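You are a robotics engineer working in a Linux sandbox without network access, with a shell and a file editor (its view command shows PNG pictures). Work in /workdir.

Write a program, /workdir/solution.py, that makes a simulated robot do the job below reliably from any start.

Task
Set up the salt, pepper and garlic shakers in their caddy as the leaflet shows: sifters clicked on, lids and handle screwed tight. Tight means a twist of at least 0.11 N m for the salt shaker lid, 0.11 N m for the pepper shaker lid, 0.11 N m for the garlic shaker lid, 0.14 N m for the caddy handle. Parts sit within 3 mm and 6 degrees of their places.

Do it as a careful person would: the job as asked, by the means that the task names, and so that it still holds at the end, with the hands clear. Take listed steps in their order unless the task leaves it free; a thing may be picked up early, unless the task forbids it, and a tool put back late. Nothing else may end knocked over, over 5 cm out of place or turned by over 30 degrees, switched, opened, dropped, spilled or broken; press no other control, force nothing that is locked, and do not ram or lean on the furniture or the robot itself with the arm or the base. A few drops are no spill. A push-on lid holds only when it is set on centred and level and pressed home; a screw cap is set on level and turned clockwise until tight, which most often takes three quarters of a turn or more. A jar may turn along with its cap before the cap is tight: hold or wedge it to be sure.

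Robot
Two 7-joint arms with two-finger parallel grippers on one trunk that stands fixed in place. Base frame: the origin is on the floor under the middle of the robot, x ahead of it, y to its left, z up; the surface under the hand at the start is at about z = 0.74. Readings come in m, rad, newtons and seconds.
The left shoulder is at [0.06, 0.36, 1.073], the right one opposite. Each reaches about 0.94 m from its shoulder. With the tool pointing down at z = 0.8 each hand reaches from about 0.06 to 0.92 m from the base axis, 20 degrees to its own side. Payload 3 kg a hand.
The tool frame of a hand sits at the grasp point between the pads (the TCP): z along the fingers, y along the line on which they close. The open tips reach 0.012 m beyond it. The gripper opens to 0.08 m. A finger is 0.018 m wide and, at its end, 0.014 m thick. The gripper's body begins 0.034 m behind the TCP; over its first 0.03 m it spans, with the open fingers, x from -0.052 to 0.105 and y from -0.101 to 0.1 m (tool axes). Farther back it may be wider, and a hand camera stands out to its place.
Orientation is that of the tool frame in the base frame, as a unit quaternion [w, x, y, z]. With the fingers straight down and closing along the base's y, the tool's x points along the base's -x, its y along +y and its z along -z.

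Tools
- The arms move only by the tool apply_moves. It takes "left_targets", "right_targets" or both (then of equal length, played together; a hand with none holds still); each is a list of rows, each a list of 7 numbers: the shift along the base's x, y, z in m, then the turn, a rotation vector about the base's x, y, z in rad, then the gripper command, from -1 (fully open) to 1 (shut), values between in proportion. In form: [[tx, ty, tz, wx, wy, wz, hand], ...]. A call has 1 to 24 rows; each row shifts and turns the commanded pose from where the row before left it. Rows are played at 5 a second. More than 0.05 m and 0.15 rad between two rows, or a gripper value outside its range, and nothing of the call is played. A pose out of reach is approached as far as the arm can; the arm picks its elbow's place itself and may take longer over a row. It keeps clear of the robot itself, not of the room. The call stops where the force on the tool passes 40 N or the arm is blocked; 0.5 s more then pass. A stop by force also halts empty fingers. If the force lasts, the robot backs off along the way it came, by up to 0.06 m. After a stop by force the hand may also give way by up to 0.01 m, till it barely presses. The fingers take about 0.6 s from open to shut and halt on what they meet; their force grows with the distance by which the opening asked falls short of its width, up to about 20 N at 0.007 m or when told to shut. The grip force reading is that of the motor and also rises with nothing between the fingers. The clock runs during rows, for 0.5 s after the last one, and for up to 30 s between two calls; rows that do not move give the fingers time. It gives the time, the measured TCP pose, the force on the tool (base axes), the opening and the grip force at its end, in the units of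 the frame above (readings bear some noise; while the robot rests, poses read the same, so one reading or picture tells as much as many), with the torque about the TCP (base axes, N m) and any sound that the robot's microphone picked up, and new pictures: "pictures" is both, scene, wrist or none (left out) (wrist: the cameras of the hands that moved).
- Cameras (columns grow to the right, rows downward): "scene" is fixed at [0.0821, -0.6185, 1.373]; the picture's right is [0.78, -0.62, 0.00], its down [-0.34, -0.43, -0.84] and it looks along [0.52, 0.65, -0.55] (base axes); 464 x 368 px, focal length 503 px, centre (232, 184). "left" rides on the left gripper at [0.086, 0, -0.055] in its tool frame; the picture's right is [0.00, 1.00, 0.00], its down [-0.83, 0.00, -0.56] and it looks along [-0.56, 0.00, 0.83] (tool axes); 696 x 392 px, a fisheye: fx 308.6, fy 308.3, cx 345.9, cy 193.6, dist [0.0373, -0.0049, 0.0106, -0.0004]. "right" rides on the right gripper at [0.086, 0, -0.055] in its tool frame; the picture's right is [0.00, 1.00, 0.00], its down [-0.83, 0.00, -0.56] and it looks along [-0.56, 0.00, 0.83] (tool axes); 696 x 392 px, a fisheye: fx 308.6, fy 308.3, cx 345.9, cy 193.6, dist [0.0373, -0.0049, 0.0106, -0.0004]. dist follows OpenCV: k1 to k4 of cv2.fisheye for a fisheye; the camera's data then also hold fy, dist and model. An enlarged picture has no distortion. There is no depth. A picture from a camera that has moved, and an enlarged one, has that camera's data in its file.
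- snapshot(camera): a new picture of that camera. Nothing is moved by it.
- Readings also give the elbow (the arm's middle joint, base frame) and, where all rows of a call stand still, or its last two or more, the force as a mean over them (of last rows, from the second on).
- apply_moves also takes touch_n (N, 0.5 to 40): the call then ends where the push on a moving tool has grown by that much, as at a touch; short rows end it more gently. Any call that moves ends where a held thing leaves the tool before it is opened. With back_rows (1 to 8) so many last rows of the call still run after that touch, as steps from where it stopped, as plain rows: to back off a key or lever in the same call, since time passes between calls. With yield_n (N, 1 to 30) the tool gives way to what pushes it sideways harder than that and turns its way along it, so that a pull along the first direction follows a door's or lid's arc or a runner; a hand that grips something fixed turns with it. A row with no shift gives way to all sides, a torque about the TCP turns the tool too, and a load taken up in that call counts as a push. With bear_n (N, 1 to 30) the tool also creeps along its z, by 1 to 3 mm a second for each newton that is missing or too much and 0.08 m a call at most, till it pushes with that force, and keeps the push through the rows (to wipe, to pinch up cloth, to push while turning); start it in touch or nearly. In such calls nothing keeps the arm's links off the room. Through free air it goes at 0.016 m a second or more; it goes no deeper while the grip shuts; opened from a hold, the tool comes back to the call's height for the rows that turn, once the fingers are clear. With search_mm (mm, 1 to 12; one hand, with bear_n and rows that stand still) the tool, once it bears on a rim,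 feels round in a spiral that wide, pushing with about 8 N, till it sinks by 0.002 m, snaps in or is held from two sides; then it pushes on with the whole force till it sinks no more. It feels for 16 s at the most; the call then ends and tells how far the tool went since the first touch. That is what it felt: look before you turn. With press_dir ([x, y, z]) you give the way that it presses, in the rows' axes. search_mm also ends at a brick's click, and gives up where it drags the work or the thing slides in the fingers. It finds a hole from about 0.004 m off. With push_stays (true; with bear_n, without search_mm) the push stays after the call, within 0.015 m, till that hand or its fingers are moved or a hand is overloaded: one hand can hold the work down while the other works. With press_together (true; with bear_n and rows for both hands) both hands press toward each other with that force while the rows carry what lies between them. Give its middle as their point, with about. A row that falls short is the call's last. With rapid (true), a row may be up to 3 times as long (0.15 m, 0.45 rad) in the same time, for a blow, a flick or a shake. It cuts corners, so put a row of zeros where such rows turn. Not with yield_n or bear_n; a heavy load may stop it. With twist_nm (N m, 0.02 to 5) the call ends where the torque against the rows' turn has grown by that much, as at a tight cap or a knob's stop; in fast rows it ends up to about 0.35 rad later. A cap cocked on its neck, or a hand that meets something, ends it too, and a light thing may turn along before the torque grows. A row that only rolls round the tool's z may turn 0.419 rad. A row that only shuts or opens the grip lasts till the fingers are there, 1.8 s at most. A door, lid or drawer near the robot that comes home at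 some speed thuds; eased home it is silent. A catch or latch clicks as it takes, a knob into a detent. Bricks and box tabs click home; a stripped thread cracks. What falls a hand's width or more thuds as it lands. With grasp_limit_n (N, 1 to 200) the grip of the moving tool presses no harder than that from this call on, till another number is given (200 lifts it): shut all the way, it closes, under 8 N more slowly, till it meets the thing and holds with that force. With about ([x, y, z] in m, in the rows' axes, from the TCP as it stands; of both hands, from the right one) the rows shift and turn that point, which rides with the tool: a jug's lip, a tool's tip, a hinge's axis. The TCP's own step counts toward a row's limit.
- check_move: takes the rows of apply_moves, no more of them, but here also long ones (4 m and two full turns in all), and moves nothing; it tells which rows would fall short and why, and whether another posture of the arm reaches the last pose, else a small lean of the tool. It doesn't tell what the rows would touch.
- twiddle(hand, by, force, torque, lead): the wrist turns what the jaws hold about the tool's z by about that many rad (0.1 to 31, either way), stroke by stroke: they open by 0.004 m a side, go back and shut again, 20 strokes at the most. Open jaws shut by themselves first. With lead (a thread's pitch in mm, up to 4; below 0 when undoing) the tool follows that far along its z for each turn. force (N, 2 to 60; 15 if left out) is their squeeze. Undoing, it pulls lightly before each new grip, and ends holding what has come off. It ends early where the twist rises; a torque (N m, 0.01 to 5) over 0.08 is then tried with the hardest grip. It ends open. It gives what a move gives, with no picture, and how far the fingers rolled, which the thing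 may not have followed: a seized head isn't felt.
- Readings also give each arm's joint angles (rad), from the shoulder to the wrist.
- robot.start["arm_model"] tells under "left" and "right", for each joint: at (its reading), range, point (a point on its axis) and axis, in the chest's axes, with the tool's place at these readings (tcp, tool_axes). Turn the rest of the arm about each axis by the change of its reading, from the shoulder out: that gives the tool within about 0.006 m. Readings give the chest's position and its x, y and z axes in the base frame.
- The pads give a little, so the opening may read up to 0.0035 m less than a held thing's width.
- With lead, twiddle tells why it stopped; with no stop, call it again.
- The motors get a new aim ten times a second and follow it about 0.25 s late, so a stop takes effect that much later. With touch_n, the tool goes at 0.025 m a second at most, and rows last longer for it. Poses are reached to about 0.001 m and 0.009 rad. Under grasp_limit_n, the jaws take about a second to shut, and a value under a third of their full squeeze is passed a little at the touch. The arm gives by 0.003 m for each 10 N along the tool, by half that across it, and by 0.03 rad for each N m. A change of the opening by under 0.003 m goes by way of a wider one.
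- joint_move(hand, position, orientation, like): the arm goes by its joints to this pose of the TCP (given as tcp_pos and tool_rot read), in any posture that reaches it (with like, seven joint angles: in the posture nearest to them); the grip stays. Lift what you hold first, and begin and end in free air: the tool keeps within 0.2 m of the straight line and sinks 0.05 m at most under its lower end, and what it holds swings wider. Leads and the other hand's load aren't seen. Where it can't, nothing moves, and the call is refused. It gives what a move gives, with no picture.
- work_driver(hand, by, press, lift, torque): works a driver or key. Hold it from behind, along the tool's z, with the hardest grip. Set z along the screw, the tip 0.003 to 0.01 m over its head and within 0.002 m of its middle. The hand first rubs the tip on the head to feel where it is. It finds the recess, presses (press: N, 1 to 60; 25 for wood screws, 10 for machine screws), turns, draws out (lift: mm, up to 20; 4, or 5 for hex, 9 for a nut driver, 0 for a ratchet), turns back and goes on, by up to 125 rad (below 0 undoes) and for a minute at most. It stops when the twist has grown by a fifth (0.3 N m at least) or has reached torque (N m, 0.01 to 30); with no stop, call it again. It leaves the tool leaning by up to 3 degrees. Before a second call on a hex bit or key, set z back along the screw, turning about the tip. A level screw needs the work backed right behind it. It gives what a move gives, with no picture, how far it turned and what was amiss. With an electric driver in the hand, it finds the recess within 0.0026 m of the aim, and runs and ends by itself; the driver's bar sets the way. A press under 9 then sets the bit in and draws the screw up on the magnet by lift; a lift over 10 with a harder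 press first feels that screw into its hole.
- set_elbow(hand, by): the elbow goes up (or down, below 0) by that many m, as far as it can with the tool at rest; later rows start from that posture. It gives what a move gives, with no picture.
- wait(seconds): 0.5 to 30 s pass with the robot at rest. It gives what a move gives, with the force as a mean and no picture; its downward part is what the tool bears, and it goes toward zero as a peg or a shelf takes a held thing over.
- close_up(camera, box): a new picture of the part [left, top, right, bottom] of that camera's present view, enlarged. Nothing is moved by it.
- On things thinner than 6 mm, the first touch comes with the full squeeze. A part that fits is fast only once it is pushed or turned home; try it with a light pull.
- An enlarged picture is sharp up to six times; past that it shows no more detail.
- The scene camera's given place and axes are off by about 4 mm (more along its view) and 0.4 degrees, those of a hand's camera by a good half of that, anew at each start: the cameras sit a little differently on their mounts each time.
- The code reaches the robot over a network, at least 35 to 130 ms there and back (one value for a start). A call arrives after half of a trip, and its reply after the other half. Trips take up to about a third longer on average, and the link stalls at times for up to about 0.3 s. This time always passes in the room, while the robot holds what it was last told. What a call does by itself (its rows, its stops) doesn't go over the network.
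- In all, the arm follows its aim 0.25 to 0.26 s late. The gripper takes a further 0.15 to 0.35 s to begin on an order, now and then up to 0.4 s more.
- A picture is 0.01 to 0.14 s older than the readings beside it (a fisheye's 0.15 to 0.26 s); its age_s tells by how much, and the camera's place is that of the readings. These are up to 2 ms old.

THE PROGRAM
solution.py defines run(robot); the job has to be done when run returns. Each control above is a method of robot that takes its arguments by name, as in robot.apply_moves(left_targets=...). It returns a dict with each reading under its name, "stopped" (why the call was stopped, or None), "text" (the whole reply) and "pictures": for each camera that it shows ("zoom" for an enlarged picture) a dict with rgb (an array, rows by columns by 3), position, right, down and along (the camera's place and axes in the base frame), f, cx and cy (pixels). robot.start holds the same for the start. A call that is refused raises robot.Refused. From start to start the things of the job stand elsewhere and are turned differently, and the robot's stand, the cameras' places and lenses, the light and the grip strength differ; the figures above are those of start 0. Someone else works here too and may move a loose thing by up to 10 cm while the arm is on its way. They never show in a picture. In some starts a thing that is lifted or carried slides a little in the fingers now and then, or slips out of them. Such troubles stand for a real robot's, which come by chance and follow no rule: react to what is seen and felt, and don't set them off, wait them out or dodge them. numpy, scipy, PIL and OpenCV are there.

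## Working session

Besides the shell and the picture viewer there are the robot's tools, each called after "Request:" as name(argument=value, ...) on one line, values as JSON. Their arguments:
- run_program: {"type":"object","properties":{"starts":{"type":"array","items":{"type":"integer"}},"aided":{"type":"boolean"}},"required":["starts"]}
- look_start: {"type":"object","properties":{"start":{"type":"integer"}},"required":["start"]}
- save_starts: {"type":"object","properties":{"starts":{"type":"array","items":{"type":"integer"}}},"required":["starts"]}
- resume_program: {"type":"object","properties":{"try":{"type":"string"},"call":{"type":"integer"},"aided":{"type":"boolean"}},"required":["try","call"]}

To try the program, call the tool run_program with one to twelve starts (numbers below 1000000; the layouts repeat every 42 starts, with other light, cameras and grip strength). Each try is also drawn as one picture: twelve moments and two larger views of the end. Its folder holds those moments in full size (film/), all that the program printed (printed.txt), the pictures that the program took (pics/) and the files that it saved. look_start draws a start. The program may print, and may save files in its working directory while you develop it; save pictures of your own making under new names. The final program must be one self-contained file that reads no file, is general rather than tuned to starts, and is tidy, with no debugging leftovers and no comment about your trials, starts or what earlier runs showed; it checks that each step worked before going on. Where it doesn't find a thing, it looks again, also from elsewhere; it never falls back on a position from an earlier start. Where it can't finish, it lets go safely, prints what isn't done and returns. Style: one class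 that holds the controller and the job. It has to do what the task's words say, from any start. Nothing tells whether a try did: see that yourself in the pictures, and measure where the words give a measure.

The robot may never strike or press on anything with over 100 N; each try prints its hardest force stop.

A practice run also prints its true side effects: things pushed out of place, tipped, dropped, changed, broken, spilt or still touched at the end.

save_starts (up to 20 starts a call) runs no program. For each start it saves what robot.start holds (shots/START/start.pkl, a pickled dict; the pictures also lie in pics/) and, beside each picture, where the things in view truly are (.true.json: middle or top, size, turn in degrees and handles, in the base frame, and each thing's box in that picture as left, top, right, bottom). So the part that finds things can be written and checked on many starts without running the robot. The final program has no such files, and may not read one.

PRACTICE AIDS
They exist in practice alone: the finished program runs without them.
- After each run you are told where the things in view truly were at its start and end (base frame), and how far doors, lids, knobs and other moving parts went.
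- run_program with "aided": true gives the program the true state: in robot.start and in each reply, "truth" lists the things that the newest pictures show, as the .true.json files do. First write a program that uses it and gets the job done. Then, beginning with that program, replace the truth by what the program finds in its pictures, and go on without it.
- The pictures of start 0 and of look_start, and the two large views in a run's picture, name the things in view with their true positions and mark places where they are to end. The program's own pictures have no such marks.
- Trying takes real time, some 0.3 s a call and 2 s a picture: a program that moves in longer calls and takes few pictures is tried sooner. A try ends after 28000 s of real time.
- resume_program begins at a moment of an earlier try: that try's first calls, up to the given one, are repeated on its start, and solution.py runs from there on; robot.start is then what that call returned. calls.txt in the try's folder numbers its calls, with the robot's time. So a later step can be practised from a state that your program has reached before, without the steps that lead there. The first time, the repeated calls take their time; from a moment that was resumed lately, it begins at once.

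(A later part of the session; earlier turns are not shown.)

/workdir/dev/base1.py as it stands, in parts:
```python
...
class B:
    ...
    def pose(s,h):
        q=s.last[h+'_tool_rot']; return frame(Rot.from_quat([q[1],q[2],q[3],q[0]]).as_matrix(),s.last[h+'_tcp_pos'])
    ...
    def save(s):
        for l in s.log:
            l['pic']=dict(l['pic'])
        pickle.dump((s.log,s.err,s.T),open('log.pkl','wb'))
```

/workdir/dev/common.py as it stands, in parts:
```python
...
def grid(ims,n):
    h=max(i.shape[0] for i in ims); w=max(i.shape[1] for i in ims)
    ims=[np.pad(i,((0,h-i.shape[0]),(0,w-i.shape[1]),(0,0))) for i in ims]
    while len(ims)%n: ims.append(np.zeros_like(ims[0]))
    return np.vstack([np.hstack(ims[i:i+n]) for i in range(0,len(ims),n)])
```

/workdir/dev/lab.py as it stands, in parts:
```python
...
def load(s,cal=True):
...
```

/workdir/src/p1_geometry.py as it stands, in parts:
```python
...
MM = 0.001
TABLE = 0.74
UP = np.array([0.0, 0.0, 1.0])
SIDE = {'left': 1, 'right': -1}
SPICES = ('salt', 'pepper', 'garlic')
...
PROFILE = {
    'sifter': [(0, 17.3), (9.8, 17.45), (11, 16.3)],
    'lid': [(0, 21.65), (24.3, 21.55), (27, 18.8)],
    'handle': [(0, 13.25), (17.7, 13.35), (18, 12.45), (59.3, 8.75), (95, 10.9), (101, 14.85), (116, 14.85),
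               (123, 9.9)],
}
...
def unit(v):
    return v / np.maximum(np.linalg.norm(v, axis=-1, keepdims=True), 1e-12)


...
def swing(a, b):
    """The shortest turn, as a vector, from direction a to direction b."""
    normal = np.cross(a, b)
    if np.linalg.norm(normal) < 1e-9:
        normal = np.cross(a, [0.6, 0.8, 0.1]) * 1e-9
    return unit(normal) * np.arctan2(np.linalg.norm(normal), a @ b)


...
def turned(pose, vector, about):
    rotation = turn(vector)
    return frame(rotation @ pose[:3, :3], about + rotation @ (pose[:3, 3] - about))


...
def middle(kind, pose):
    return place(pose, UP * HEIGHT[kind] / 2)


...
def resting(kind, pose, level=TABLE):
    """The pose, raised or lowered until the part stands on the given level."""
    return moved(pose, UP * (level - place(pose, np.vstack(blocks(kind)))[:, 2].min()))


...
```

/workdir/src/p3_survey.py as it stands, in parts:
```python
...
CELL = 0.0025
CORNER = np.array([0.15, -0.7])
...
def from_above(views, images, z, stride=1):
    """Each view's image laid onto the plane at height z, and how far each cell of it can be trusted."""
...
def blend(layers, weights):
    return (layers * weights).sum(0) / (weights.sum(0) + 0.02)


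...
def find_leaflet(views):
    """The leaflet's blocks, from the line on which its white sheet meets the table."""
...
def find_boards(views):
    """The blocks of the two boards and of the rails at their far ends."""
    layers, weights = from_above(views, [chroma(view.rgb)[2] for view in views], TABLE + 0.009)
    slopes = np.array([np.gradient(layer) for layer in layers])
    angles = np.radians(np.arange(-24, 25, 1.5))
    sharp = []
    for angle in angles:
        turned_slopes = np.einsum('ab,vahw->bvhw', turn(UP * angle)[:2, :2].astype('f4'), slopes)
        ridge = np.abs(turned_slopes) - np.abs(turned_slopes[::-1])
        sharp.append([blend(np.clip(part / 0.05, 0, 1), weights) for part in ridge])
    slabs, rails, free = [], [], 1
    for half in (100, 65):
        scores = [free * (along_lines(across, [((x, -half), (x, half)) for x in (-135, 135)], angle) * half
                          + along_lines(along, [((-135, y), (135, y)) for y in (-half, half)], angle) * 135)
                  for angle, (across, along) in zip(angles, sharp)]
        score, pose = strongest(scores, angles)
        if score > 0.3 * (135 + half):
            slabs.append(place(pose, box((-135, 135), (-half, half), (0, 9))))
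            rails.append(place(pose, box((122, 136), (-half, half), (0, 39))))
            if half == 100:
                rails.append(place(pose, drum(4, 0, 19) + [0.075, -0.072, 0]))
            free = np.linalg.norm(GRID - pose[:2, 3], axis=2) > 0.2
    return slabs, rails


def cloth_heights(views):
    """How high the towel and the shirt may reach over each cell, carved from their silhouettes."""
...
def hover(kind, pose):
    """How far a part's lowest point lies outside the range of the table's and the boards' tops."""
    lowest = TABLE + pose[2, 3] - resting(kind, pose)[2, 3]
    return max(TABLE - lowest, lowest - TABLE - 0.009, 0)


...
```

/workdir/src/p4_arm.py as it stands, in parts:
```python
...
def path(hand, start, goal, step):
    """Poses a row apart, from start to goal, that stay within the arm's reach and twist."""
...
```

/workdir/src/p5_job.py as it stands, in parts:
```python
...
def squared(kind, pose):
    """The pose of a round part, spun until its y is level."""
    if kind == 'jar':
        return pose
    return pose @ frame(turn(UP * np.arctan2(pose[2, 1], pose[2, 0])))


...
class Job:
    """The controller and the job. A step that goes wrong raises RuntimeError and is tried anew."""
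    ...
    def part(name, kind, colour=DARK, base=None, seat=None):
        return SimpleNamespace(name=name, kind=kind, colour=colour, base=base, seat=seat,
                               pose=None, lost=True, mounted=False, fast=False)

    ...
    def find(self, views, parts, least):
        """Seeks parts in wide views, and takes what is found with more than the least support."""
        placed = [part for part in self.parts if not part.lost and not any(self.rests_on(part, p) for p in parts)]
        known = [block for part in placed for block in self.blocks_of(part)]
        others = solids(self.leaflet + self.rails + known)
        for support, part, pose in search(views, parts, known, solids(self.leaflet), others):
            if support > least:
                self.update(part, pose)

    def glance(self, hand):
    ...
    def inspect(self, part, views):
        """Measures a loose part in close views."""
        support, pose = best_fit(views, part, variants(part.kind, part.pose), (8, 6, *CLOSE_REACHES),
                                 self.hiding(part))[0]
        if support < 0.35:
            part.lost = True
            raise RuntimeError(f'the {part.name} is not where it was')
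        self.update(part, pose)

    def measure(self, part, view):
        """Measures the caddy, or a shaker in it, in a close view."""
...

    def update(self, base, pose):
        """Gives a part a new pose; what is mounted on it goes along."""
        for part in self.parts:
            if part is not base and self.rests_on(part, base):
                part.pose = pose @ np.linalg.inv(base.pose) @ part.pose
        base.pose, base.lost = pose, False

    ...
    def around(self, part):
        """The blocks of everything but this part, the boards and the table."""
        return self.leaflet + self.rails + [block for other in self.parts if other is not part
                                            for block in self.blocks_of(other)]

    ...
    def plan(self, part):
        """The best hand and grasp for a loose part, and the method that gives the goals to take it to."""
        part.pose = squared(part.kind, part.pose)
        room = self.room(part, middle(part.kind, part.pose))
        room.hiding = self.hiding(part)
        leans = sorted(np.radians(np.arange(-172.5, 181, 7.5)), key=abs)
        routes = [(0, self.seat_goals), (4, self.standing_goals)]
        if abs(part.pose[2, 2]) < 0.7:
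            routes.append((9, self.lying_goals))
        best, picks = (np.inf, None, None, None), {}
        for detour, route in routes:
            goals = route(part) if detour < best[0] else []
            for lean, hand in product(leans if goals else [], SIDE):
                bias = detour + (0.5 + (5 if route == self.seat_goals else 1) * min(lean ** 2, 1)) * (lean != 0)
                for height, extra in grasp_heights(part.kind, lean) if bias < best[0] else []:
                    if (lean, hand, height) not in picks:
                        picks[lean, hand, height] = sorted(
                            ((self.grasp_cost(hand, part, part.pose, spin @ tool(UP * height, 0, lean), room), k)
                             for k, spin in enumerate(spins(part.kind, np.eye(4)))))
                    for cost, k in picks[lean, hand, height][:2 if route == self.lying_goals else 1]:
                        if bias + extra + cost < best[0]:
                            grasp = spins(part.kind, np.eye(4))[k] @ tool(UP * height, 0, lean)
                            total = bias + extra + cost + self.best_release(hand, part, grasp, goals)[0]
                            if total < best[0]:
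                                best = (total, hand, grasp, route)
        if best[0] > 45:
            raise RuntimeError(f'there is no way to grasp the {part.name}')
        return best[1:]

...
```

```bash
        self.move({hand: [near]}, touch_n=4)
        self.move({hand: [moved(release, UP * (overlap + 0.003)), moved(release, UP * -0.004)]}, touch_n=3.5)
        short = self.tcp(hand)[2, 3] - release[2, 3]
        if part.kind == 'sifter' and short < overlap - 0.001:
            self.move({hand: [moved(self.tcp(hand), UP * -(short + 0.004))]}, touch_n=12)
            short = self.tcp(hand)[2, 3] - release[2, 3]
        return short < 0.003 or not overlap

    def let_go(self):
        hand, part = self.held.hand, self.held.part
        self.held = None
        self.set_grip(hand, self.jaws(part))
        self.rise(hand)

    def rise(self, hand):
        tcp = self.tcp(hand)
        self.move({hand: [raised(moved(tcp, UP * 0.055), self.cruising(hand, tcp))]}, step=0.025, rest=2)

    def check_seated(self, hand, part):
        """Looks at a part on its base, and notes whether it sits there."""
        view = self.close_view(hand, part, *[part.base] * (part.base is not self.caddy))
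        if part.base is not self.caddy:
            self.measure(part.base, view)
        pose, support = fit([view], part.kind, part.colour, part.pose, CLOSE_REACHES, self.hiding(part),
                            (0.004, 0.004, 0.004, 0.05, 0.05, 0.1))
        part.mounted = False
        if support < 0.3:
            part.lost = True
            raise RuntimeError(f'the {part.name} is not where it was put')
        part.pose = pose
        beside, above, lean = self.misfit(part)
        part.mounted = beside < 0.004 and -0.007 < above < 0.0025 and lean < 0.1

    def carry(self, part):
        route = self.pick(part)
        hand = self.held.hand
        self.put(route)
        if route == self.seat_goals:
            self.check_seated(hand, part)
            part.fast = part.mounted and part.kind not in THREAD

    def tighten(self, part):
        """Turns a lid or the handle, which sits on its thread, until it is tight."""
        thread = THREAD[part.kind]
        grasp = tool(UP * grasp_heights(part.kind, 0)[0][0])
        room = self.room(part, middle(part.kind, part.pose))
        upright = lambda: moved(self.seat(part), UP * np.clip(self.misfit(part)[1], -thread.travel, 0))
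        cost, hand, k = min((self.cost(hand, [pose @ grasp], self.jaws(part), room), hand, k)
                            for hand in SIDE for k, pose in enumerate(spins(part.kind, upright())))
        if not np.isfinite(cost):
            raise RuntimeError(f'the {part.name} is out of reach')
        self.grip[hand] = self.jaws(part)
        self.come_over(hand, backed(spins(part.kind, upright())[k] @ grasp, 0.06))
        self.glance(hand)
        self.measure(part.base, self.close_view(hand, part.base))
        self.reach_for(hand, part, spins(part.kind, upright())[k] @ grasp)
        for _ in range(3):
            reply = self.note(self.robot.twiddle(hand=hand, by=12, force=15, torque=thread.torque, lead=thread.lead))
            if reply['stopped']:
                break
        self.rise(hand)
        part.pose = moved(self.seat(part), UP * -thread.travel / 2)
        self.check_seated(hand, part)
        part.fast = (part.mounted and 'torque asked for' in (reply['stopped'] or '')
                     and self.misfit(part)[1] < -thread.travel / 2)

    def look_for(self, part):
        """Looks for a part from above its last place, and then from all round."""
        if part.pose is not None:
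            x, y, _ = middle(part.kind, part.pose)
            hand = 'left' if y > 0 else 'right'
            self.come_over(hand, tool((np.clip(x - 0.08, 0.35, 0.68), y, TABLE + 0.26)))
            self.glance(hand)
        for lookouts in LOOKOUTS:
            if part.lost:
                self.survey(lookouts)
        if part.lost:
            raise RuntimeError(f'the {part.name} is nowhere to be seen')

    def withdraw(self):
        """After a setback: puts down what is held and takes the hands up."""
        try:
            if self.held:
                self.rise(self.held.hand)
                self.put(self.standing_goals)
        except RuntimeError:
            if self.held:
                hand = self.held.hand
                self.move({hand: [moved(self.tcp(hand), UP * -0.25)]}, touch_n=3)
                self.held.part.lost = True
                self.let_go()
        for hand in SIDE:
            tcp = self.tcp(hand)
            if self.grip[hand] == SHUT:
                self.set_grip(hand, min(self.opening(hand) + 0.012, OPEN))
            if tcp[2, 3] < self.cruising(hand, tcp) - 0.005:
                self.move({hand: [backed(tcp, 0.04)]}, step=0.02)
                self.rise(hand)

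    def install(self, part):
        """Gets a part into its place and fast there. Returns what stood in the way, or None."""
        trouble = 'it did not come right'
        for _ in range(12):
            try:
                if self.caddy.lost:
                    self.look_for(self.caddy)
                if part.lost:
                    self.look_for(part)
                if part.mounted:
                    self.tighten(part)
                else:
                    self.carry(part)
                if part.fast:
                    return None
            except (RuntimeError, self.robot.Refused) as setback:
                trouble = str(setback)
                self.withdraw()
        return trouble

    def run(self):
        self.survey(LOOKOUTS[0])
        for index, part in enumerate(self.steps):
            trouble = self.install(part)
            if trouble:
                print(f'Stopped at the {part.name}: {trouble}.')
                print('Not done:', ', '.join(step.name for step in self.steps[index:]))
                break
        else:
            print('The shakers are in the caddy, the sifters are on, and the lids and the handle are tight.')
        self.move({hand: self.way_to(hand, own_side(hand, *PARKED)) for hand in SIDE})


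def run(robot):
    Job(robot).run()
E
cat > dev/trace.py <<'E'


# ======== development trace (not part of the final program)
import pickle, time, traceback
np.set_printoptions(precision=4, suppress=True, linewidth=250)
_F = open('log.txt', 'w'); _T = {}; _V = []; _N = [0]; _J = [None]
def _p(*a): print(*a, file=_F, flush=True)
def _mm(v): return '(' + ' '.join('%.1f' % (x * 1e3) for x in v) + ')'
class _Robot:
    def __init__(s, r):
        s._r = r; s.start = r.start; s.Refused = r.Refused; s.t = r.start['time_s']
        for t in r.start.get('truth') or []: _T[t['name']] = t
    def __getattr__(s, n):
        def call(**k):
            r = getattr(s._r, n)(**k); _N[0] += 1
            for t in r.get('truth') or []: _T[t['name']] = dict(t, call=_N[0])
            s.t = r.get('time_s', s.t)
            ex = [l[:90] for l in r['text'].split('\n') if l.startswith(('heard', 'fingers rolled', 'strokes'))]
            if n not in ('snapshot', 'close_up'):
                hs = [k['hand']] if 'hand' in k else [h for h in SIDE if h + '_targets' in k]
                if r['stopped'] or ex or 'touch_n' in k or n != 'apply_moves':
                    h = hs[0]; _p(f"   #{_N[0]} [{s.t:.0f}] {n[:7]} {h} p{r[h+'_tcp_pos']} F{r[h+'_force']} M{r[h+'_ft_torque']} w{r[h+'_opening']}", (r['stopped'] or '').split(';')[0][:150].replace('the force on the tool changed by as much as was asked', 'touch'), *ex)
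            return r
        return call
def _err(part):
    t = _T.get({'caddy': 'iron caddy'}.get(part.name, part.name))
    if part.pose is None: return 'none'
    out = f"at{_mm(middle(part.kind, part.pose))} t{np.degrees(tilt(part.pose)):.1f}"
    if t and t.get('call', 0) >= _N[0] - 2: out += f" ERR{_mm(middle(part.kind, part.pose) - t['centre'])} tt{t['tilt']} ty{t['yaw']}"
    return out
_last = []
_fit0 = fit
def fit(*a, **k):
    r = _fit0(*a, **k); _last.append(r[1]); return r
def _wrap(name, after=None, before=None):
    f = getattr(Job, name)
    def g(s, *a, **k):
        if before: _p(f"#{_N[0]} [{s.robot.t:.0f}] {name}", before(s, *a))
        t0 = time.process_time(); n0 = len(_last)
        try: r = f(s, *a, **k)
        except RuntimeError as e:
            if not getattr(e, 'seen', 0): e.seen = 1; _p(f"!! #{_N[0]} [{s.robot.t:.0f}] {name}: {e}", 'best %.2f' % max(_last[n0:] + [0]))
            raise
        if after:
            o = after(s, r, *a)
            if o: _p(f"  #{_N[0]} {name}", o, 's%.2f' % max(_last[n0:]) if _last[n0:] else '', '%.1fs' % (time.process_time() - t0) if time.process_time() - t0 > 1 else '')
        return r
    setattr(Job, name, g)
def _plan(s, r, part):
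    T = part.pose @ r[1]
    return f"{r[0]} {r[2].__name__} h{r[1][2,3]*1e3:.1f} lam{np.degrees(np.arctan2(-r[1][2,0], -r[1][2,2])):.0f} lean{np.degrees(leaning(T)):.0f} tw{posture(r[0],T)[6]:.2f} st{stretch(r[0],T):.3f}"
_wrap('install', before=lambda s, p: '======== ' + p.name)
_wrap('survey', after=lambda s, r, l: '\n' + '\n'.join(f"      {p.name} {'LOST' if p.lost else ''} {_err(p)}" for p in s.parts if not p.mounted))
_wrap('plan', after=_plan)
_wrap('inspect', after=lambda s, r, p, v: _err(p))
_wrap('measure', after=lambda s, r, p, v: p.name + ' ' + _err(p))
_wrap('measure_held', after=lambda s, r: f"{_err(s.held.part)} tcp-in-part{_mm(np.linalg.inv(s.held.pose)[:3,3])} axis{s.held.pose[:3,2]}")
_wrap('check_seated', after=lambda s, r, h, p: f"{_err(p)} misfit{_mm(s.misfit(p)[:2])} {p.mounted}")
_wrap('lower', after=lambda s, r, h, p, rel, o: f"{r} off{_mm(s.tcp(h)[:3,3]-rel[:3,3])}")
_wrap('reach_for', after=lambda s, r, h, p, T: f"off{_mm(s.tcp(h)[:3,3]-T[:3,3])}")
_wrap('set_grip', after=lambda s, r, h, o: f"{s.opening(h)}" if o == 0 else '')
_wrap('find', after=lambda s, r, v, ps, l: len(v) == 1 and '; '.join(f"{p.name} {'LOST' if p.lost else ''} {_err(p)}" for p in ps))
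for _n in ('go', 'put', 'pick', 'tighten', 'look_for'): _wrap(_n)
_view0 = Job.view
def _view(s, hand, picture):
    v = _view0(s, hand, picture)
    _V.append(dict(call=_N[0], hand=hand, tcp=s.tcp(hand), opening=s.opening(hand), mount=s.cameras[hand].mount, gains=s.cameras[hand].gains,
                   pic={k: x for k, x in picture.items() if k != 'rgb'}, parts={p.name: p.pose for p in s.parts}, truth=dict(_T)))
    return v
Job.view = _view
def run(robot):
    job = Job(_Robot(robot)); t0 = time.time()
    try:
        globals().get('experiment', Job.run)(job)
    except Exception:
        _p(traceback.format_exc()); print(traceback.format_exc()[-600:])
    _p('end', job.robot.t, 'cpu %.0f' % time.process_time(), 'wall %.0f' % (time.time() - t0))
    pickle.dump(dict(views=_V, furniture=(job.slabs, job.rails, job.leaflet, job.cloth), cameras={h: (c.gains, c.mount) for h, c in job.cameras.items()}), open('log.pkl', 'wb'))
E
cat > build.sh <<'E'
#!/bin/bash
# build.sh [final | extra files...]
cd /workdir
if [ "$1" = final ]; then cat src/p*.py > solution.py; else cat src/p*.py dev/trace.py "$@" > solution.py; fi
python -c "import ast;ast.parse(open('solution.py').read())" && wc -l solution.py
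E
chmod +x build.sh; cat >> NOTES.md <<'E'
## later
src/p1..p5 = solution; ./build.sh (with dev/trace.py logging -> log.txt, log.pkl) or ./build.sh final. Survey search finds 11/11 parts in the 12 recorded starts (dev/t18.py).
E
cd dev && cat > t21.py <<'E'
# offline planner test on recorded surveys
from lab import *
import sys
for f in sorted(glob.glob('/workdir/src/p[45]*.py')): exec(compile(open(f).read(),f,'exec'))
for s in map(int,sys.argv[1:]):
    log,T,M=load(s); V=[l['view'] for l in log if l['tag']=='survey']
    j=Job(SimpleNamespace(start={}))
    j.leaflet=find_leaflet(V); j.slabs,j.rails=find_boards(V); j.cloth=cloth_heights(V); j.find(V,j.parts,.3)
    print('start',s)
    for p in j.steps:
        for k in range(3):
            t0=time.time()
            try: h,g,route=j.plan(p)
            except RuntimeError as e: print('  ',e); break
            Tt=p.pose@g; room=j.room(p,middle(p.kind,p.pose)); room.hiding=j.hiding(p); c=j.grasp_cost(h,p,p.pose,g,room); t1=time.time()-t0
            c2,rel=j.best_release(h,p,g,route(p))
            if c+c2>4 or route!=j.seat_goals or abs(g[2,0])>.01: print(f"  {p.name:18s} t{np.degrees(tilt(p.pose)):3.0f} {h:5s} {route.__name__:14s} h{g[2,3]*1e3:.0f} lam{np.degrees(np.arctan2(-g[2,0],-g[2,2])):4.0f} lean{np.degrees(leaning(Tt)):3.0f} st{stretch(h,Tt):.3f} pick {c:.1f} put {c2:.1f} lean{np.degrees(leaning(rel)):3.0f} at{rel[:2,3]} {t1:.1f}s")
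            p.pose=rel@np.linalg.inv(g)
            if route==j.seat_goals: p.mounted=True; break
E
export OMP_NUM_THREADS=1 OPENBLAS_NUM_THREADS=1; python t21.py 0 2 10 11 16 19 > /tmp/a.txt 2>&1 & python t21.py 23 25 30 34 35 41 > /tmp/b.txt 2>&1; wait; cat /tmp/a.txt /tmp/b.txt
```

```text
start 0
  pepper shaker      t 92 left  lying_goals    h28 lam-120 lean 28 st0.587 pick 1.2 put 0.9 lean 30 at[ 0.3707 -0.0754] 0.6s
  pepper shaker      t 90 right seat_goals     h65 lam  38 lean 52 st0.574 pick 2.8 put 1.4 lean 38 at[ 0.62   -0.0263] 0.4s
  garlic shaker      t 90 right seat_goals     h65 lam  45 lean 45 st0.507 pick 1.1 put 0.7 lean 45 at[ 0.62   -0.0983] 0.1s
  salt sifter        t 26 right seat_goals     h17 lam -23 lean  7 st0.390 pick 1.2 put 1.5 lean 23 at[0.6199 0.0457] 0.8s
  pepper sifter      t  1 right seat_goals     h14 lam  -0 lean  1 st0.456 pick 3.1 put 1.1 lean  0 at[ 0.62   -0.0263] 0.9s
start 2
  salt shaker        t 88 left  lying_goals    h65 lam -82 lean  5 st0.577 pick 9.1 put 0.8 lean  8 at[ 0.3816 -0.2247] 0.4s
  salt shaker        t 90 left  seat_goals     h65 lam  45 lean 45 st0.581 pick 1.0 put 0.8 lean 45 at[0.6236 0.0717] 0.1s
  salt sifter        t  2 right seat_goals     h14 lam  -0 lean  2 st0.541 pick 2.9 put 1.2 lean  0 at[0.6236 0.0717] 0.6s
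  pepper sifter      t  1 right seat_goals     h14 lam  -0 lean  1 st0.697 pick 4.8 put 1.1 lean  0 at[ 0.6251 -0.0003] 0.8s
  garlic sifter      t  2 right seat_goals     h16 lam   7 lean  6 st0.397 pick 2.6 put 1.2 lean  7 at[ 0.6266 -0.0723] 0.5s
  garlic shaker lid  t  3 left  seat_goals     h19 lam   7 lean 10 st0.687 pick 1.9 put 1.7 lean  8 at[ 0.6266 -0.0723] 0.4s
start 10
  pepper shaker      t  5 left  seat_goals     h65 lam  -7 lean  8 st0.675 pick 0.9 put 0.4 lean  8 at[0.5809 0.0806] 0.1s
  salt sifter        t  3 right seat_goals     h16 lam  -7 lean  4 st0.524 pick 6.3 put 1.4 lean  7 at[0.6529 0.0792] 0.9s
  pepper sifter      t 19 right seat_goals     h16 lam -15 lean  9 st0.655 pick 24.3 put 1.4 lean 15 at[0.5809 0.0806] 0.5s
  garlic sifter      t  3 right seat_goals     h16 lam   7 lean  7 st0.381 pick 17.6 put 1.3 lean  7 at[0.5089 0.082 ] 1.0s
  garlic shaker lid  t  4 right seat_goals     h19 lam   7 lean  6 st0.566 pick 2.5 put 1.7 lean  7 at[0.5089 0.082 ] 0.9s
  caddy handle       t 89 right lying_goals    h60 lam -90 lean  1 st0.508 pick 23.7 put 6.9 lean  0 at[ 0.421  -0.0589] 1.5s
  caddy handle       t 90 left  seat_goals     h108 lam  45 lean 45 st0.539 pick 5.6 put 1.2 lean 45 at[0.5798 0.0207] 1.6s
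start 11
  salt shaker        t  1 left  seat_goals     h65 lam   7 lean  8 st0.699 pick 1.1 put 0.1 lean  8 at[0.6433 0.1286] 0.0s
  salt sifter        t  1 right seat_goals     h16 lam   7 lean  7 st0.501 pick 3.5 put 1.4 lean  7 at[0.6433 0.1286] 1.0s
  pepper sifter      t 29 left  seat_goals     h16 lam  -7 lean 36 st0.543 pick 1.6 put 1.3 lean  7 at[0.5773 0.0999] 0.8s
  garlic sifter      t  4 right seat_goals     h16 lam   7 lean  5 st0.435 pick 10.3 put 1.2 lean  7 at[0.5112 0.0712] 1.0s
  salt shaker lid    t  3 right seat_goals     h19 lam  15 lean 17 st0.698 pick 12.4 put 1.9 lean 15 at[0.6433 0.1286] 0.6s
   there is no way to grasp the pepper shaker lid
start 16
  garlic shaker      t 14 left  seat_goals     h65 lam  15 lean  1 st0.684 pick 0.8 put 0.3 lean 15 at[0.6663 0.1069] 0.1s
  salt sifter        t  1 left  seat_goals     h16 lam  -7 lean  7 st0.697 pick 5.7 put 1.2 lean  7 at[ 0.629  -0.0322] 0.6s
  pepper sifter      t  2 left  seat_goals     h17 lam -30 lean 31 st0.711 pick 15.6 put 1.9 lean 30 at[0.6476 0.0373] 0.4s
  garlic sifter      t  1 right seat_goals     h16 lam   7 lean  7 st0.687 pick 3.5 put 1.4 lean  7 at[0.6663 0.1069] 0.5s
   there is no way to grasp the salt shaker lid
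  pepper shaker lid  t  3 right seat_goals     h19 lam  -7 lean 10 st0.692 pick 1.1 put 1.7 lean  8 at[0.6476 0.0373] 0.4s
start 19
  salt shaker        t 18 left  seat_goals     h65 lam -15 lean  3 st0.598 pick 0.7 put 0.3 lean 15 at[0.7127 0.1363] 0.1s
  pepper shaker      t 90 left  lying_goals    h28 lam-105 lean 15 st0.523 pick 0.5 put 0.7 lean 15 at[ 0.3863 -0.1169] 0.7s
  pepper shaker      t 90 right standing_goals h65 lam  45 lean 45 st0.431 pick 1.0 put 0.6 lean 45 at[0.42 0.32] 0.4s
  salt sifter        t  2 left  seat_goals     h14 lam  -0 lean  2 st0.688 pick 12.7 put 1.2 lean  0 at[0.7127 0.1363] 0.6s
  garlic sifter      t  0 right seat_goals     h16 lam  15 lean 15 st0.695 pick 14.1 put 1.3 lean 15 at[0.5688 0.1392] 0.6s
start 23
  salt shaker        t 13 left  seat_goals     h65 lam -15 lean  4 st0.554 pick 0.5 put 0.3 lean 15 at[0.6768 0.0577] 0.1s
  pepper shaker      t  1 left  seat_goals     h65 lam   7 lean  7 st0.668 pick 0.6 put 0.5 lean  8 at[0.6774 0.1297] 0.1s
  salt sifter        t  1 right seat_goals     h14 lam  -0 lean  1 st0.669 pick 5.2 put 1.4 lean  0 at[0.6768 0.0577] 0.6s
  pepper sifter      t  1 right seat_goals     h16 lam   7 lean  7 st0.668 pick 2.8 put 1.5 lean  7 at[0.6774 0.1297] 0.7s
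  garlic sifter      t  4 left  seat_goals     h16 lam  -7 lean  4 st0.438 pick 6.3 put 1.2 lean  7 at[0.6779 0.2017] 1.1s
  pepper shaker lid  t  4 right seat_goals     h19 lam   7 lean  4 st0.583 pick 0.5 put 1.9 lean  7 at[0.6774 0.1297] 0.5s
start 25
  salt sifter        t  8 right seat_goals     h14 lam  -0 lean  8 st0.695 pick 21.6 put 1.3 lean  0 at[0.6212 0.0972] 0.5s
  pepper sifter      t  1 left  seat_goals     h16 lam   7 lean  6 st0.559 pick 4.0 put 1.2 lean  8 at[0.6212 0.0252] 1.2s
  garlic sifter      t  1 right seat_goals     h16 lam  -7 lean  6 st0.598 pick 3.5 put 1.1 lean  8 at[ 0.6213 -0.0468] 0.6s
  pepper shaker lid  t  2 left  seat_goals     h19 lam   7 lean  9 st0.702 pick 1.9 put 1.6 lean  8 at[0.6212 0.0252] 0.4s
  caddy handle       t 89 left  seat_goals     h108 lam  45 lean 44 st0.525 pick 15.1 put 1.1 lean 45 at[0.6811 0.0252] 2.2s
start 30
  pepper shaker      t 91 left  lying_goals    h46 lam -98 lean  7 st0.504 pick 0.3 put 0.6 lean  8 at[0.42 0.02] 0.8s
  pepper shaker      t 90 right seat_goals     h65 lam  38 lean 53 st0.626 pick 2.8 put 1.4 lean 38 at[0.6218 0.1248] 0.5s
  garlic shaker      t  3 right seat_goals     h65 lam   7 lean  9 st0.682 pick 0.6 put 0.4 lean  8 at[0.6219 0.0528] 0.1s
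  salt sifter        t  2 right seat_goals     h16 lam  15 lean 17 st0.527 pick 3.6 put 1.6 lean 15 at[0.6218 0.1968] 0.8s
  pepper sifter      t  2 left  seat_goals     h14 lam  -0 lean  2 st0.674 pick 4.2 put 1.1 lean  0 at[0.6218 0.1248] 0.4s
  garlic sifter      t  2 right seat_goals     h16 lam  -7 lean  6 st0.567 pick 4.5 put 1.3 lean  8 at[0.6219 0.0528] 1.1s
  pepper shaker lid  t  8 left  seat_goals     h19 lam  -7 lean  2 st0.563 pick 1.5 put 1.6 lean  7 at[0.6218 0.1248] 1.0s
start 34
  garlic shaker      t 91 left  lying_goals    h28 lam  98 lean  7 st0.538 pick 1.1 put 0.6 lean  8 at[0.4368 0.0377] 1.0s
  garlic shaker      t 90 left  standing_goals h65 lam  45 lean 45 st0.590 pick 1.2 put 0.6 lean 45 at[ 0.42 -0.1 ] 0.5s
  garlic shaker      t  0 left  standing_goals h65 lam  -0 lean  0 st0.500 pick 0.2 put 0.0 lean  0 at[0.44 0.02] 0.4s
  salt sifter        t  3 right seat_goals     h16 lam   7 lean  7 st0.522 pick 2.3 put 1.3 lean  7 at[0.6792 0.0068] 0.9s
  garlic sifter      t  4 right seat_goals     h14 lam  -0 lean  4 st0.706 pick 5.8 put 1.1 lean  0 at[0.44 0.02] 0.5s
  caddy handle       t  1 right seat_goals     h108 lam  15 lean 15 st0.637 pick 0.4 put 0.5 lean 15 at[0.7426 0.0757] 0.2s
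start 35
  salt shaker        t 91 left  lying_goals    h28 lam -98 lean  7 st0.621 pick 0.3 put 0.5 lean  8 at[ 0.4589 -0.058 ] 0.8s
  salt shaker        t 90 right seat_goals     h65 lam  45 lean 45 st0.575 pick 1.0 put 0.9 lean 45 at[ 0.6887 -0.019 ] 0.1s
  garlic shaker      t  2 left  standing_goals h65 lam  -0 lean  2 st0.583 pick 0.2 put 0.0 lean  0 at[ 0.46 -0.04] 0.3s
  garlic shaker      t  0 left  standing_goals h65 lam  -0 lean  0 st0.482 pick 0.1 put 0.0 lean  0 at[ 0.46 -0.04] 0.4s
  garlic shaker      t  0 left  standing_goals h65 lam  -0 lean  0 st0.482 pick 0.1 put 0.0 lean  0 at[ 0.46 -0.04] 0.4s
  salt sifter        t 30 right seat_goals     h17 lam  45 lean 17 st0.608 pick 3.4 put 1.8 lean 45 at[ 0.6887 -0.019 ] 0.7s
  pepper sifter      t  2 right seat_goals     h16 lam  15 lean 14 st0.701 pick 12.5 put 1.6 lean 15 at[ 0.7607 -0.0194] 0.4s
  garlic sifter      t  4 right seat_goals     h16 lam  -7 lean 12 st0.526 pick 2.7 put 1.1 lean  8 at[ 0.46 -0.04] 0.9s
  pepper shaker lid  t 21 right seat_goals     h19 lam   7 lean 14 st0.616 pick 1.0 put 2.0 lean  7 at[ 0.7607 -0.0194] 0.4s
  garlic shaker lid  t  1 right seat_goals     h19 lam  15 lean 14 st0.689 pick 1.6 put 1.6 lean 15 at[ 0.46 -0.04] 0.3s
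  caddy handle       t  1 right seat_goals     h108 lam  15 lean 16 st0.666 pick 0.5 put 0.5 lean 15 at[0.761  0.0405] 0.2s
start 41
  salt shaker        t  2 right seat_goals     h65 lam  15 lean 17 st0.685 pick 1.0 put 0.2 lean 15 at[ 0.7069 -0.0873] 0.0s
  garlic shaker      t 18 left  seat_goals     h65 lam   7 lean 19 st0.386 pick 0.6 put 0.6 lean  8 at[0.7256 0.0555] 0.1s
  salt sifter        t  2 right seat_goals     h16 lam   7 lean  6 st0.532 pick 2.1 put 1.1 lean  7 at[ 0.7069 -0.0873] 0.8s
  pepper sifter      t  1 left  seat_goals     h17 lam  23 lean 21 st0.703 pick 12.6 put 1.6 lean 23 at[ 0.7163 -0.0159] 0.4s
  garlic sifter      t  1 left  seat_goals     h14 lam  -0 lean  1 st0.540 pick 4.1 put 1.3 lean  0 at[0.7256 0.0555] 0.9s
  caddy handle       t 90 right lying_goals    h60 lam -90 lean  0 st0.506 pick 6.1 put 6.8 lean  0 at[0.4599 0.0815] 1.7s
  caddy handle       t 90 left  seat_goals     h108 lam  45 lean 45 st0.571 pick 5.6 put 0.8 lean 45 at[ 0.6569 -0.0081] 1.6s
```

```bash
cd /workdir && python - <<'E'
p='src/p5_job.py'; s=open(p).read()
s=s.replace("""            if support > least:
                self.update(part, pose)
""","""            if support > least:
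                self.update(part, self.settled(part, pose, 0.17, 0.005))
""")
s=s.replace("""            raise RuntimeError(f'the {part.name} is not where it was')
        self.update(part, pose)

    def measure(self""","""            raise RuntimeError(f'the {part.name} is not where it was')
        self.update(part, self.settled(part, pose, 0.08, 0.003))

    def measure(self""")
s=s.replace('''    def update(self, base, pose):''','''    def settled(self, part, pose, angle, distance):
        """The pose, or one within angle and distance of it in which the part rests flat on the table or a board."""
        centre = middle(part.kind, pose)
        flat = pose
        for axis in pose[:3, :3].T if part.kind == 'jar' else pose[:3, 2:].T:
            if abs(axis[2]) > np.cos(angle):
                flat = turned(pose, swing(axis, UP * np.sign(axis[2])), centre)
        if part.kind != 'jar' and abs(pose[2, 2]) < np.sin(angle):
            flat = turned(pose, swing(pose[:3, 2], unit(pose[:3, 2] * [1, 1, 0])), centre)
        options = [resting(part.kind, squared(part.kind, flat), level) for level in (TABLE, TABLE + BOARD)]
        near = [option for option in options if abs(middle(part.kind, option)[2] - centre[2]) < distance]
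        return near[0] if near and flat is not pose else pose

    def update(self, base, pose):''')
s=s.replace("""    if kind == 'jar':
        return pose
    return pose @ frame""","""    if kind not in PROFILE or abs(pose[2, 2]) > 0.9999:
        return pose
    return pose @ frame""")
s=s.replace("(5 if route == self.seat_goals else 1) * min(lean ** 2, 1))","(14 if route == self.seat_goals else 1) * min(lean ** 2, 1))")
open(p,'w').write(s)
p='src/p1_geometry.py'; s=open(p).read()
s=s.replace("TABLE = 0.74\n","TABLE = 0.74\nBOARD = 0.009\n")
open(p,'w').write(s)
p='src/p3_survey.py'; s=open(p).read()
s=s.replace("TABLE + 0.009","TABLE + BOARD").replace("TABLE - 0.009","TABLE - BOARD")
open(p,'w').write(s)
p='dev/t21.py'; s=open(p).read()
s=s.replace("if c+c2>4 or route!=j.seat_goals or abs(g[2,0])>.01:","if c+c2>4.5 or route!=j.seat_goals or abs(g[2,0])>.2:")
s=s.replace("for s in map(int,sys.argv[1:]):\n    log,T,M=load(s); V=[l['view'] for l in log if l['tag']=='survey']\n    j=Job(SimpleNamespace(start={}))\n    j.leaflet=find_leaflet(V); j.slabs,j.rails=find_boards(V); j.cloth=cloth_heights(V); j.find(V,j.parts,.3)\n",
'''import os
def job(s):
    j=Job(SimpleNamespace(start={})); f=f'/tmp/job{s}.pkl'
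    if not os.path.exists(f):
        log,T,M=load(s); V=[l['view'] for l in log if l['tag']=='survey']
        j.leaflet=find_leaflet(V); j.slabs,j.rails=find_boards(V); j.cloth=cloth_heights(V); j.find(V,j.parts,.3)
        pickle.dump((j.leaflet,j.slabs,j.rails,j.cloth,[p.pose for p in j.parts]),open(f,'wb'))
    j.leaflet,j.slabs,j.rails,j.cloth,P=pickle.load(open(f,'rb'))
    for p,q in zip(j.parts,P): p.pose=q; p.lost=False
    return j
for s in map(int,sys.argv[1:] if __name__=='__main__' else []):
    j=job(s)
''')
open(p,'w').write(s)
E
cd dev; export OMP_NUM_THREADS=1 OPENBLAS_NUM_THREADS=1; python t21.py 0 2 10 11 16 19 > /tmp/a.txt 2>&1 & python t21.py 23 25 30 34 35 41 > /tmp/b.txt 2>&1; wait; cat /tmp/a.txt /tmp/b.txt | cut -c1-125
cat > t22.py <<'E'
from t21 import *
def topmap(j,s):
    log,T,M=load(s); V=[l['view'] for l in log if l['tag']=='survey']
    L,W=from_above(V,[v.rgb for v in V],TABLE+.005); im=np.clip(blend(L,W[...,None]**2*1+0*L) if 0 else (L*W[...,None]**3).sum(0)/((W**3).sum(0)[...,None]+1e-9),0,255).astype('u1')
    k=2; im=cv2.resize(im,None,fx=k,fy=k)
    for lv,c in ((0,(255,255,0)),(.025,(255,0,255)),(.055,(255,0,0))):
        cs,_=cv2.findContours(cv2.resize((j.cloth>TABLE+lv+1e-4).astype('u1'),None,fx=k,fy=k),cv2.RETR_LIST,cv2.CHAIN_APPROX_NONE); cv2.drawContours(im,cs,-1,c,1)
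    for b in j.slabs+j.around(None):
        cv2.polylines(im,[cv2.convexHull(np.round(((b[:,:2]-CORNER)/CELL)[:,::-1]*k).astype('i4'))],True,(0,0,0),1)
    return im[::-1,::-1][100:680,60:1060]
save('a.png',grid([topmap(job(s),s) for s in (10,11,16,25)],2))
E
python t22.py
```

```text
start 0
  pepper shaker      t 90 left  lying_goals    h28 lam-120 lean 30 st0.590 pick 1.1 put 0.9 lean 30 at[ 0.3707 -0.0754] 0.6s
  pepper shaker      t 90 right standing_goals h65 lam  45 lean 45 st0.546 pick 1.1 put 0.8 lean 45 at[0.42 0.28] 0.4s
  garlic shaker      t 90 right standing_goals h65 lam  45 lean 45 st0.506 pick 1.1 put 0.6 lean 45 at[0.42 0.12] 0.6s
  salt sifter        t 26 left  seat_goals     h16 lam -15 lean 12 st0.660 pick 1.9 put 1.2 lean 15 at[0.6199 0.0457] 0.7s
start 2
  salt shaker        t 90 left  lying_goals    h65 lam -82 lean  8 st0.573 pick 7.7 put 0.8 lean  8 at[ 0.3816 -0.2247] 0.5s
  salt shaker        t 90 left  standing_goals h65 lam  45 lean 45 st0.581 pick 1.0 put 0.7 lean 45 at[ 0.38 -0.12] 0.5s
start 10
  pepper sifter      t 19 right seat_goals     h16 lam -15 lean  9 st0.655 pick 24.3 put 1.4 lean 15 at[0.5809 0.0806] 0.6s
  caddy handle       t 90 right lying_goals    h60 lam-105 lean 15 st0.509 pick 7.2 put 8.9 lean 15 at[ 0.421  -0.0589] 1.5s
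  caddy handle       t 90 left  standing_goals h108 lam  45 lean 45 st0.539 pick 5.6 put 0.6 lean 45 at[ 0.42 -0.16] 1.6s
start 11
  salt shaker lid    t  0 right seat_goals     h19 lam  15 lean 15 st0.705 pick 8.6 put 2.0 lean 15 at[0.6433 0.1286] 0.5s
   there is no way to grasp the pepper shaker lid
start 16
  garlic shaker      t 14 left  seat_goals     h65 lam  15 lean  1 st0.684 pick 0.8 put 0.3 lean 15 at[0.6663 0.1069] 0.0s
   there is no way to grasp the pepper sifter
   there is no way to grasp the salt shaker lid
start 19
  salt shaker        t 18 left  seat_goals     h65 lam -15 lean  3 st0.598 pick 0.7 put 0.3 lean 15 at[0.7127 0.1363] 0.0s
  pepper shaker      t 90 left  lying_goals    h28 lam-105 lean 15 st0.525 pick 0.4 put 0.7 lean 15 at[ 0.3863 -0.1169] 0.6s
  pepper shaker      t 90 right standing_goals h65 lam  45 lean 45 st0.431 pick 1.0 put 0.6 lean 45 at[0.42 0.32] 0.4s
  salt sifter        t  0 left  seat_goals     h14 lam  -0 lean  0 st0.682 pick 7.5 put 1.2 lean  0 at[0.7127 0.1363] 0.6s
  garlic sifter      t  0 right seat_goals     h16 lam  15 lean 15 st0.693 pick 7.8 put 1.3 lean 15 at[0.5688 0.1391] 0.6s
start 23
  salt shaker        t 13 left  seat_goals     h65 lam -15 lean  4 st0.554 pick 0.5 put 0.3 lean 15 at[0.6768 0.0577] 0.0s
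start 25
  salt sifter        t  0 right seat_goals     h14 lam  -0 lean  0 st0.705 pick 3.7 put 1.3 lean  0 at[0.6212 0.0972] 0.3s
  caddy handle       t 90 left  standing_goals h108 lam  45 lean 45 st0.524 pick 5.7 put 0.6 lean 45 at[ 0.42 -0.08] 2.0s
start 30
  pepper shaker      t 90 left  lying_goals    h46 lam -98 lean  8 st0.501 pick 0.3 put 0.6 lean  7 at[0.42 0.02] 0.8s
  pepper shaker      t 90 right standing_goals h65 lam  45 lean 45 st0.602 pick 1.1 put 0.6 lean 45 at[0.46 0.12] 0.5s
start 34
  garlic shaker      t 90 left  lying_goals    h28 lam  98 lean  8 st0.538 pick 1.0 put 0.6 lean  8 at[0.4368 0.0377] 1.0s
  garlic shaker      t 90 left  standing_goals h65 lam  45 lean 45 st0.590 pick 1.2 put 0.6 lean 45 at[ 0.42 -0.1 ] 0.5s
  garlic shaker      t  0 left  standing_goals h65 lam  -0 lean  0 st0.500 pick 0.2 put 0.0 lean  0 at[0.44 0.02] 0.2s
  garlic sifter      t  0 right seat_goals     h14 lam  -0 lean  0 st0.698 pick 5.9 put 1.1 lean  0 at[0.44 0.02] 0.5s
start 35
  salt shaker        t 90 left  lying_goals    h46 lam -98 lean  8 st0.619 pick 0.4 put 0.5 lean  7 at[ 0.46 -0.04] 0.7s
  salt shaker        t 90 right standing_goals h65 lam  45 lean 45 st0.575 pick 1.0 put 0.6 lean 45 at[0.5  0.14] 0.5s
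  garlic shaker      t  0 left  standing_goals h65 lam  -0 lean  0 st0.586 pick 0.2 put 0.0 lean  0 at[ 0.46 -0.04] 0.4s
  garlic shaker      t  0 left  standing_goals h65 lam  -0 lean  0 st0.482 pick 0.1 put 0.0 lean  0 at[ 0.46 -0.04] 0.4s
  garlic shaker      t  0 left  standing_goals h65 lam  -0 lean  0 st0.482 pick 0.1 put 0.0 lean  0 at[ 0.46 -0.04] 0.4s
  salt sifter        t 30 right seat_goals     h17 lam  45 lean 17 st0.608 pick 3.3 put 1.8 lean 45 at[ 0.6887 -0.019 ] 0.8s
  pepper sifter      t  0 right seat_goals     h16 lam   7 lean  8 st0.711 pick 11.6 put 1.6 lean  7 at[ 0.7607 -0.0194] 0.4s
start 41
  salt shaker        t  0 right seat_goals     h65 lam  15 lean 15 st0.691 pick 1.1 put 0.2 lean 15 at[ 0.7069 -0.0873] 0.0s
  pepper sifter      t  0 left  seat_goals     h17 lam  23 lean 22 st0.700 pick 10.6 put 1.6 lean 23 at[ 0.7163 -0.0159] 0.4s
  caddy handle       t 90 right lying_goals    h60 lam -90 lean  0 st0.505 pick 0.9 put 6.8 lean  0 at[0.4599 0.0815] 2.0s
  caddy handle       t 90 left  standing_goals h108 lam  45 lean 45 st0.571 pick 5.6 put 0.6 lean 45 at[ 0.48 -0.06] 1.9s
```

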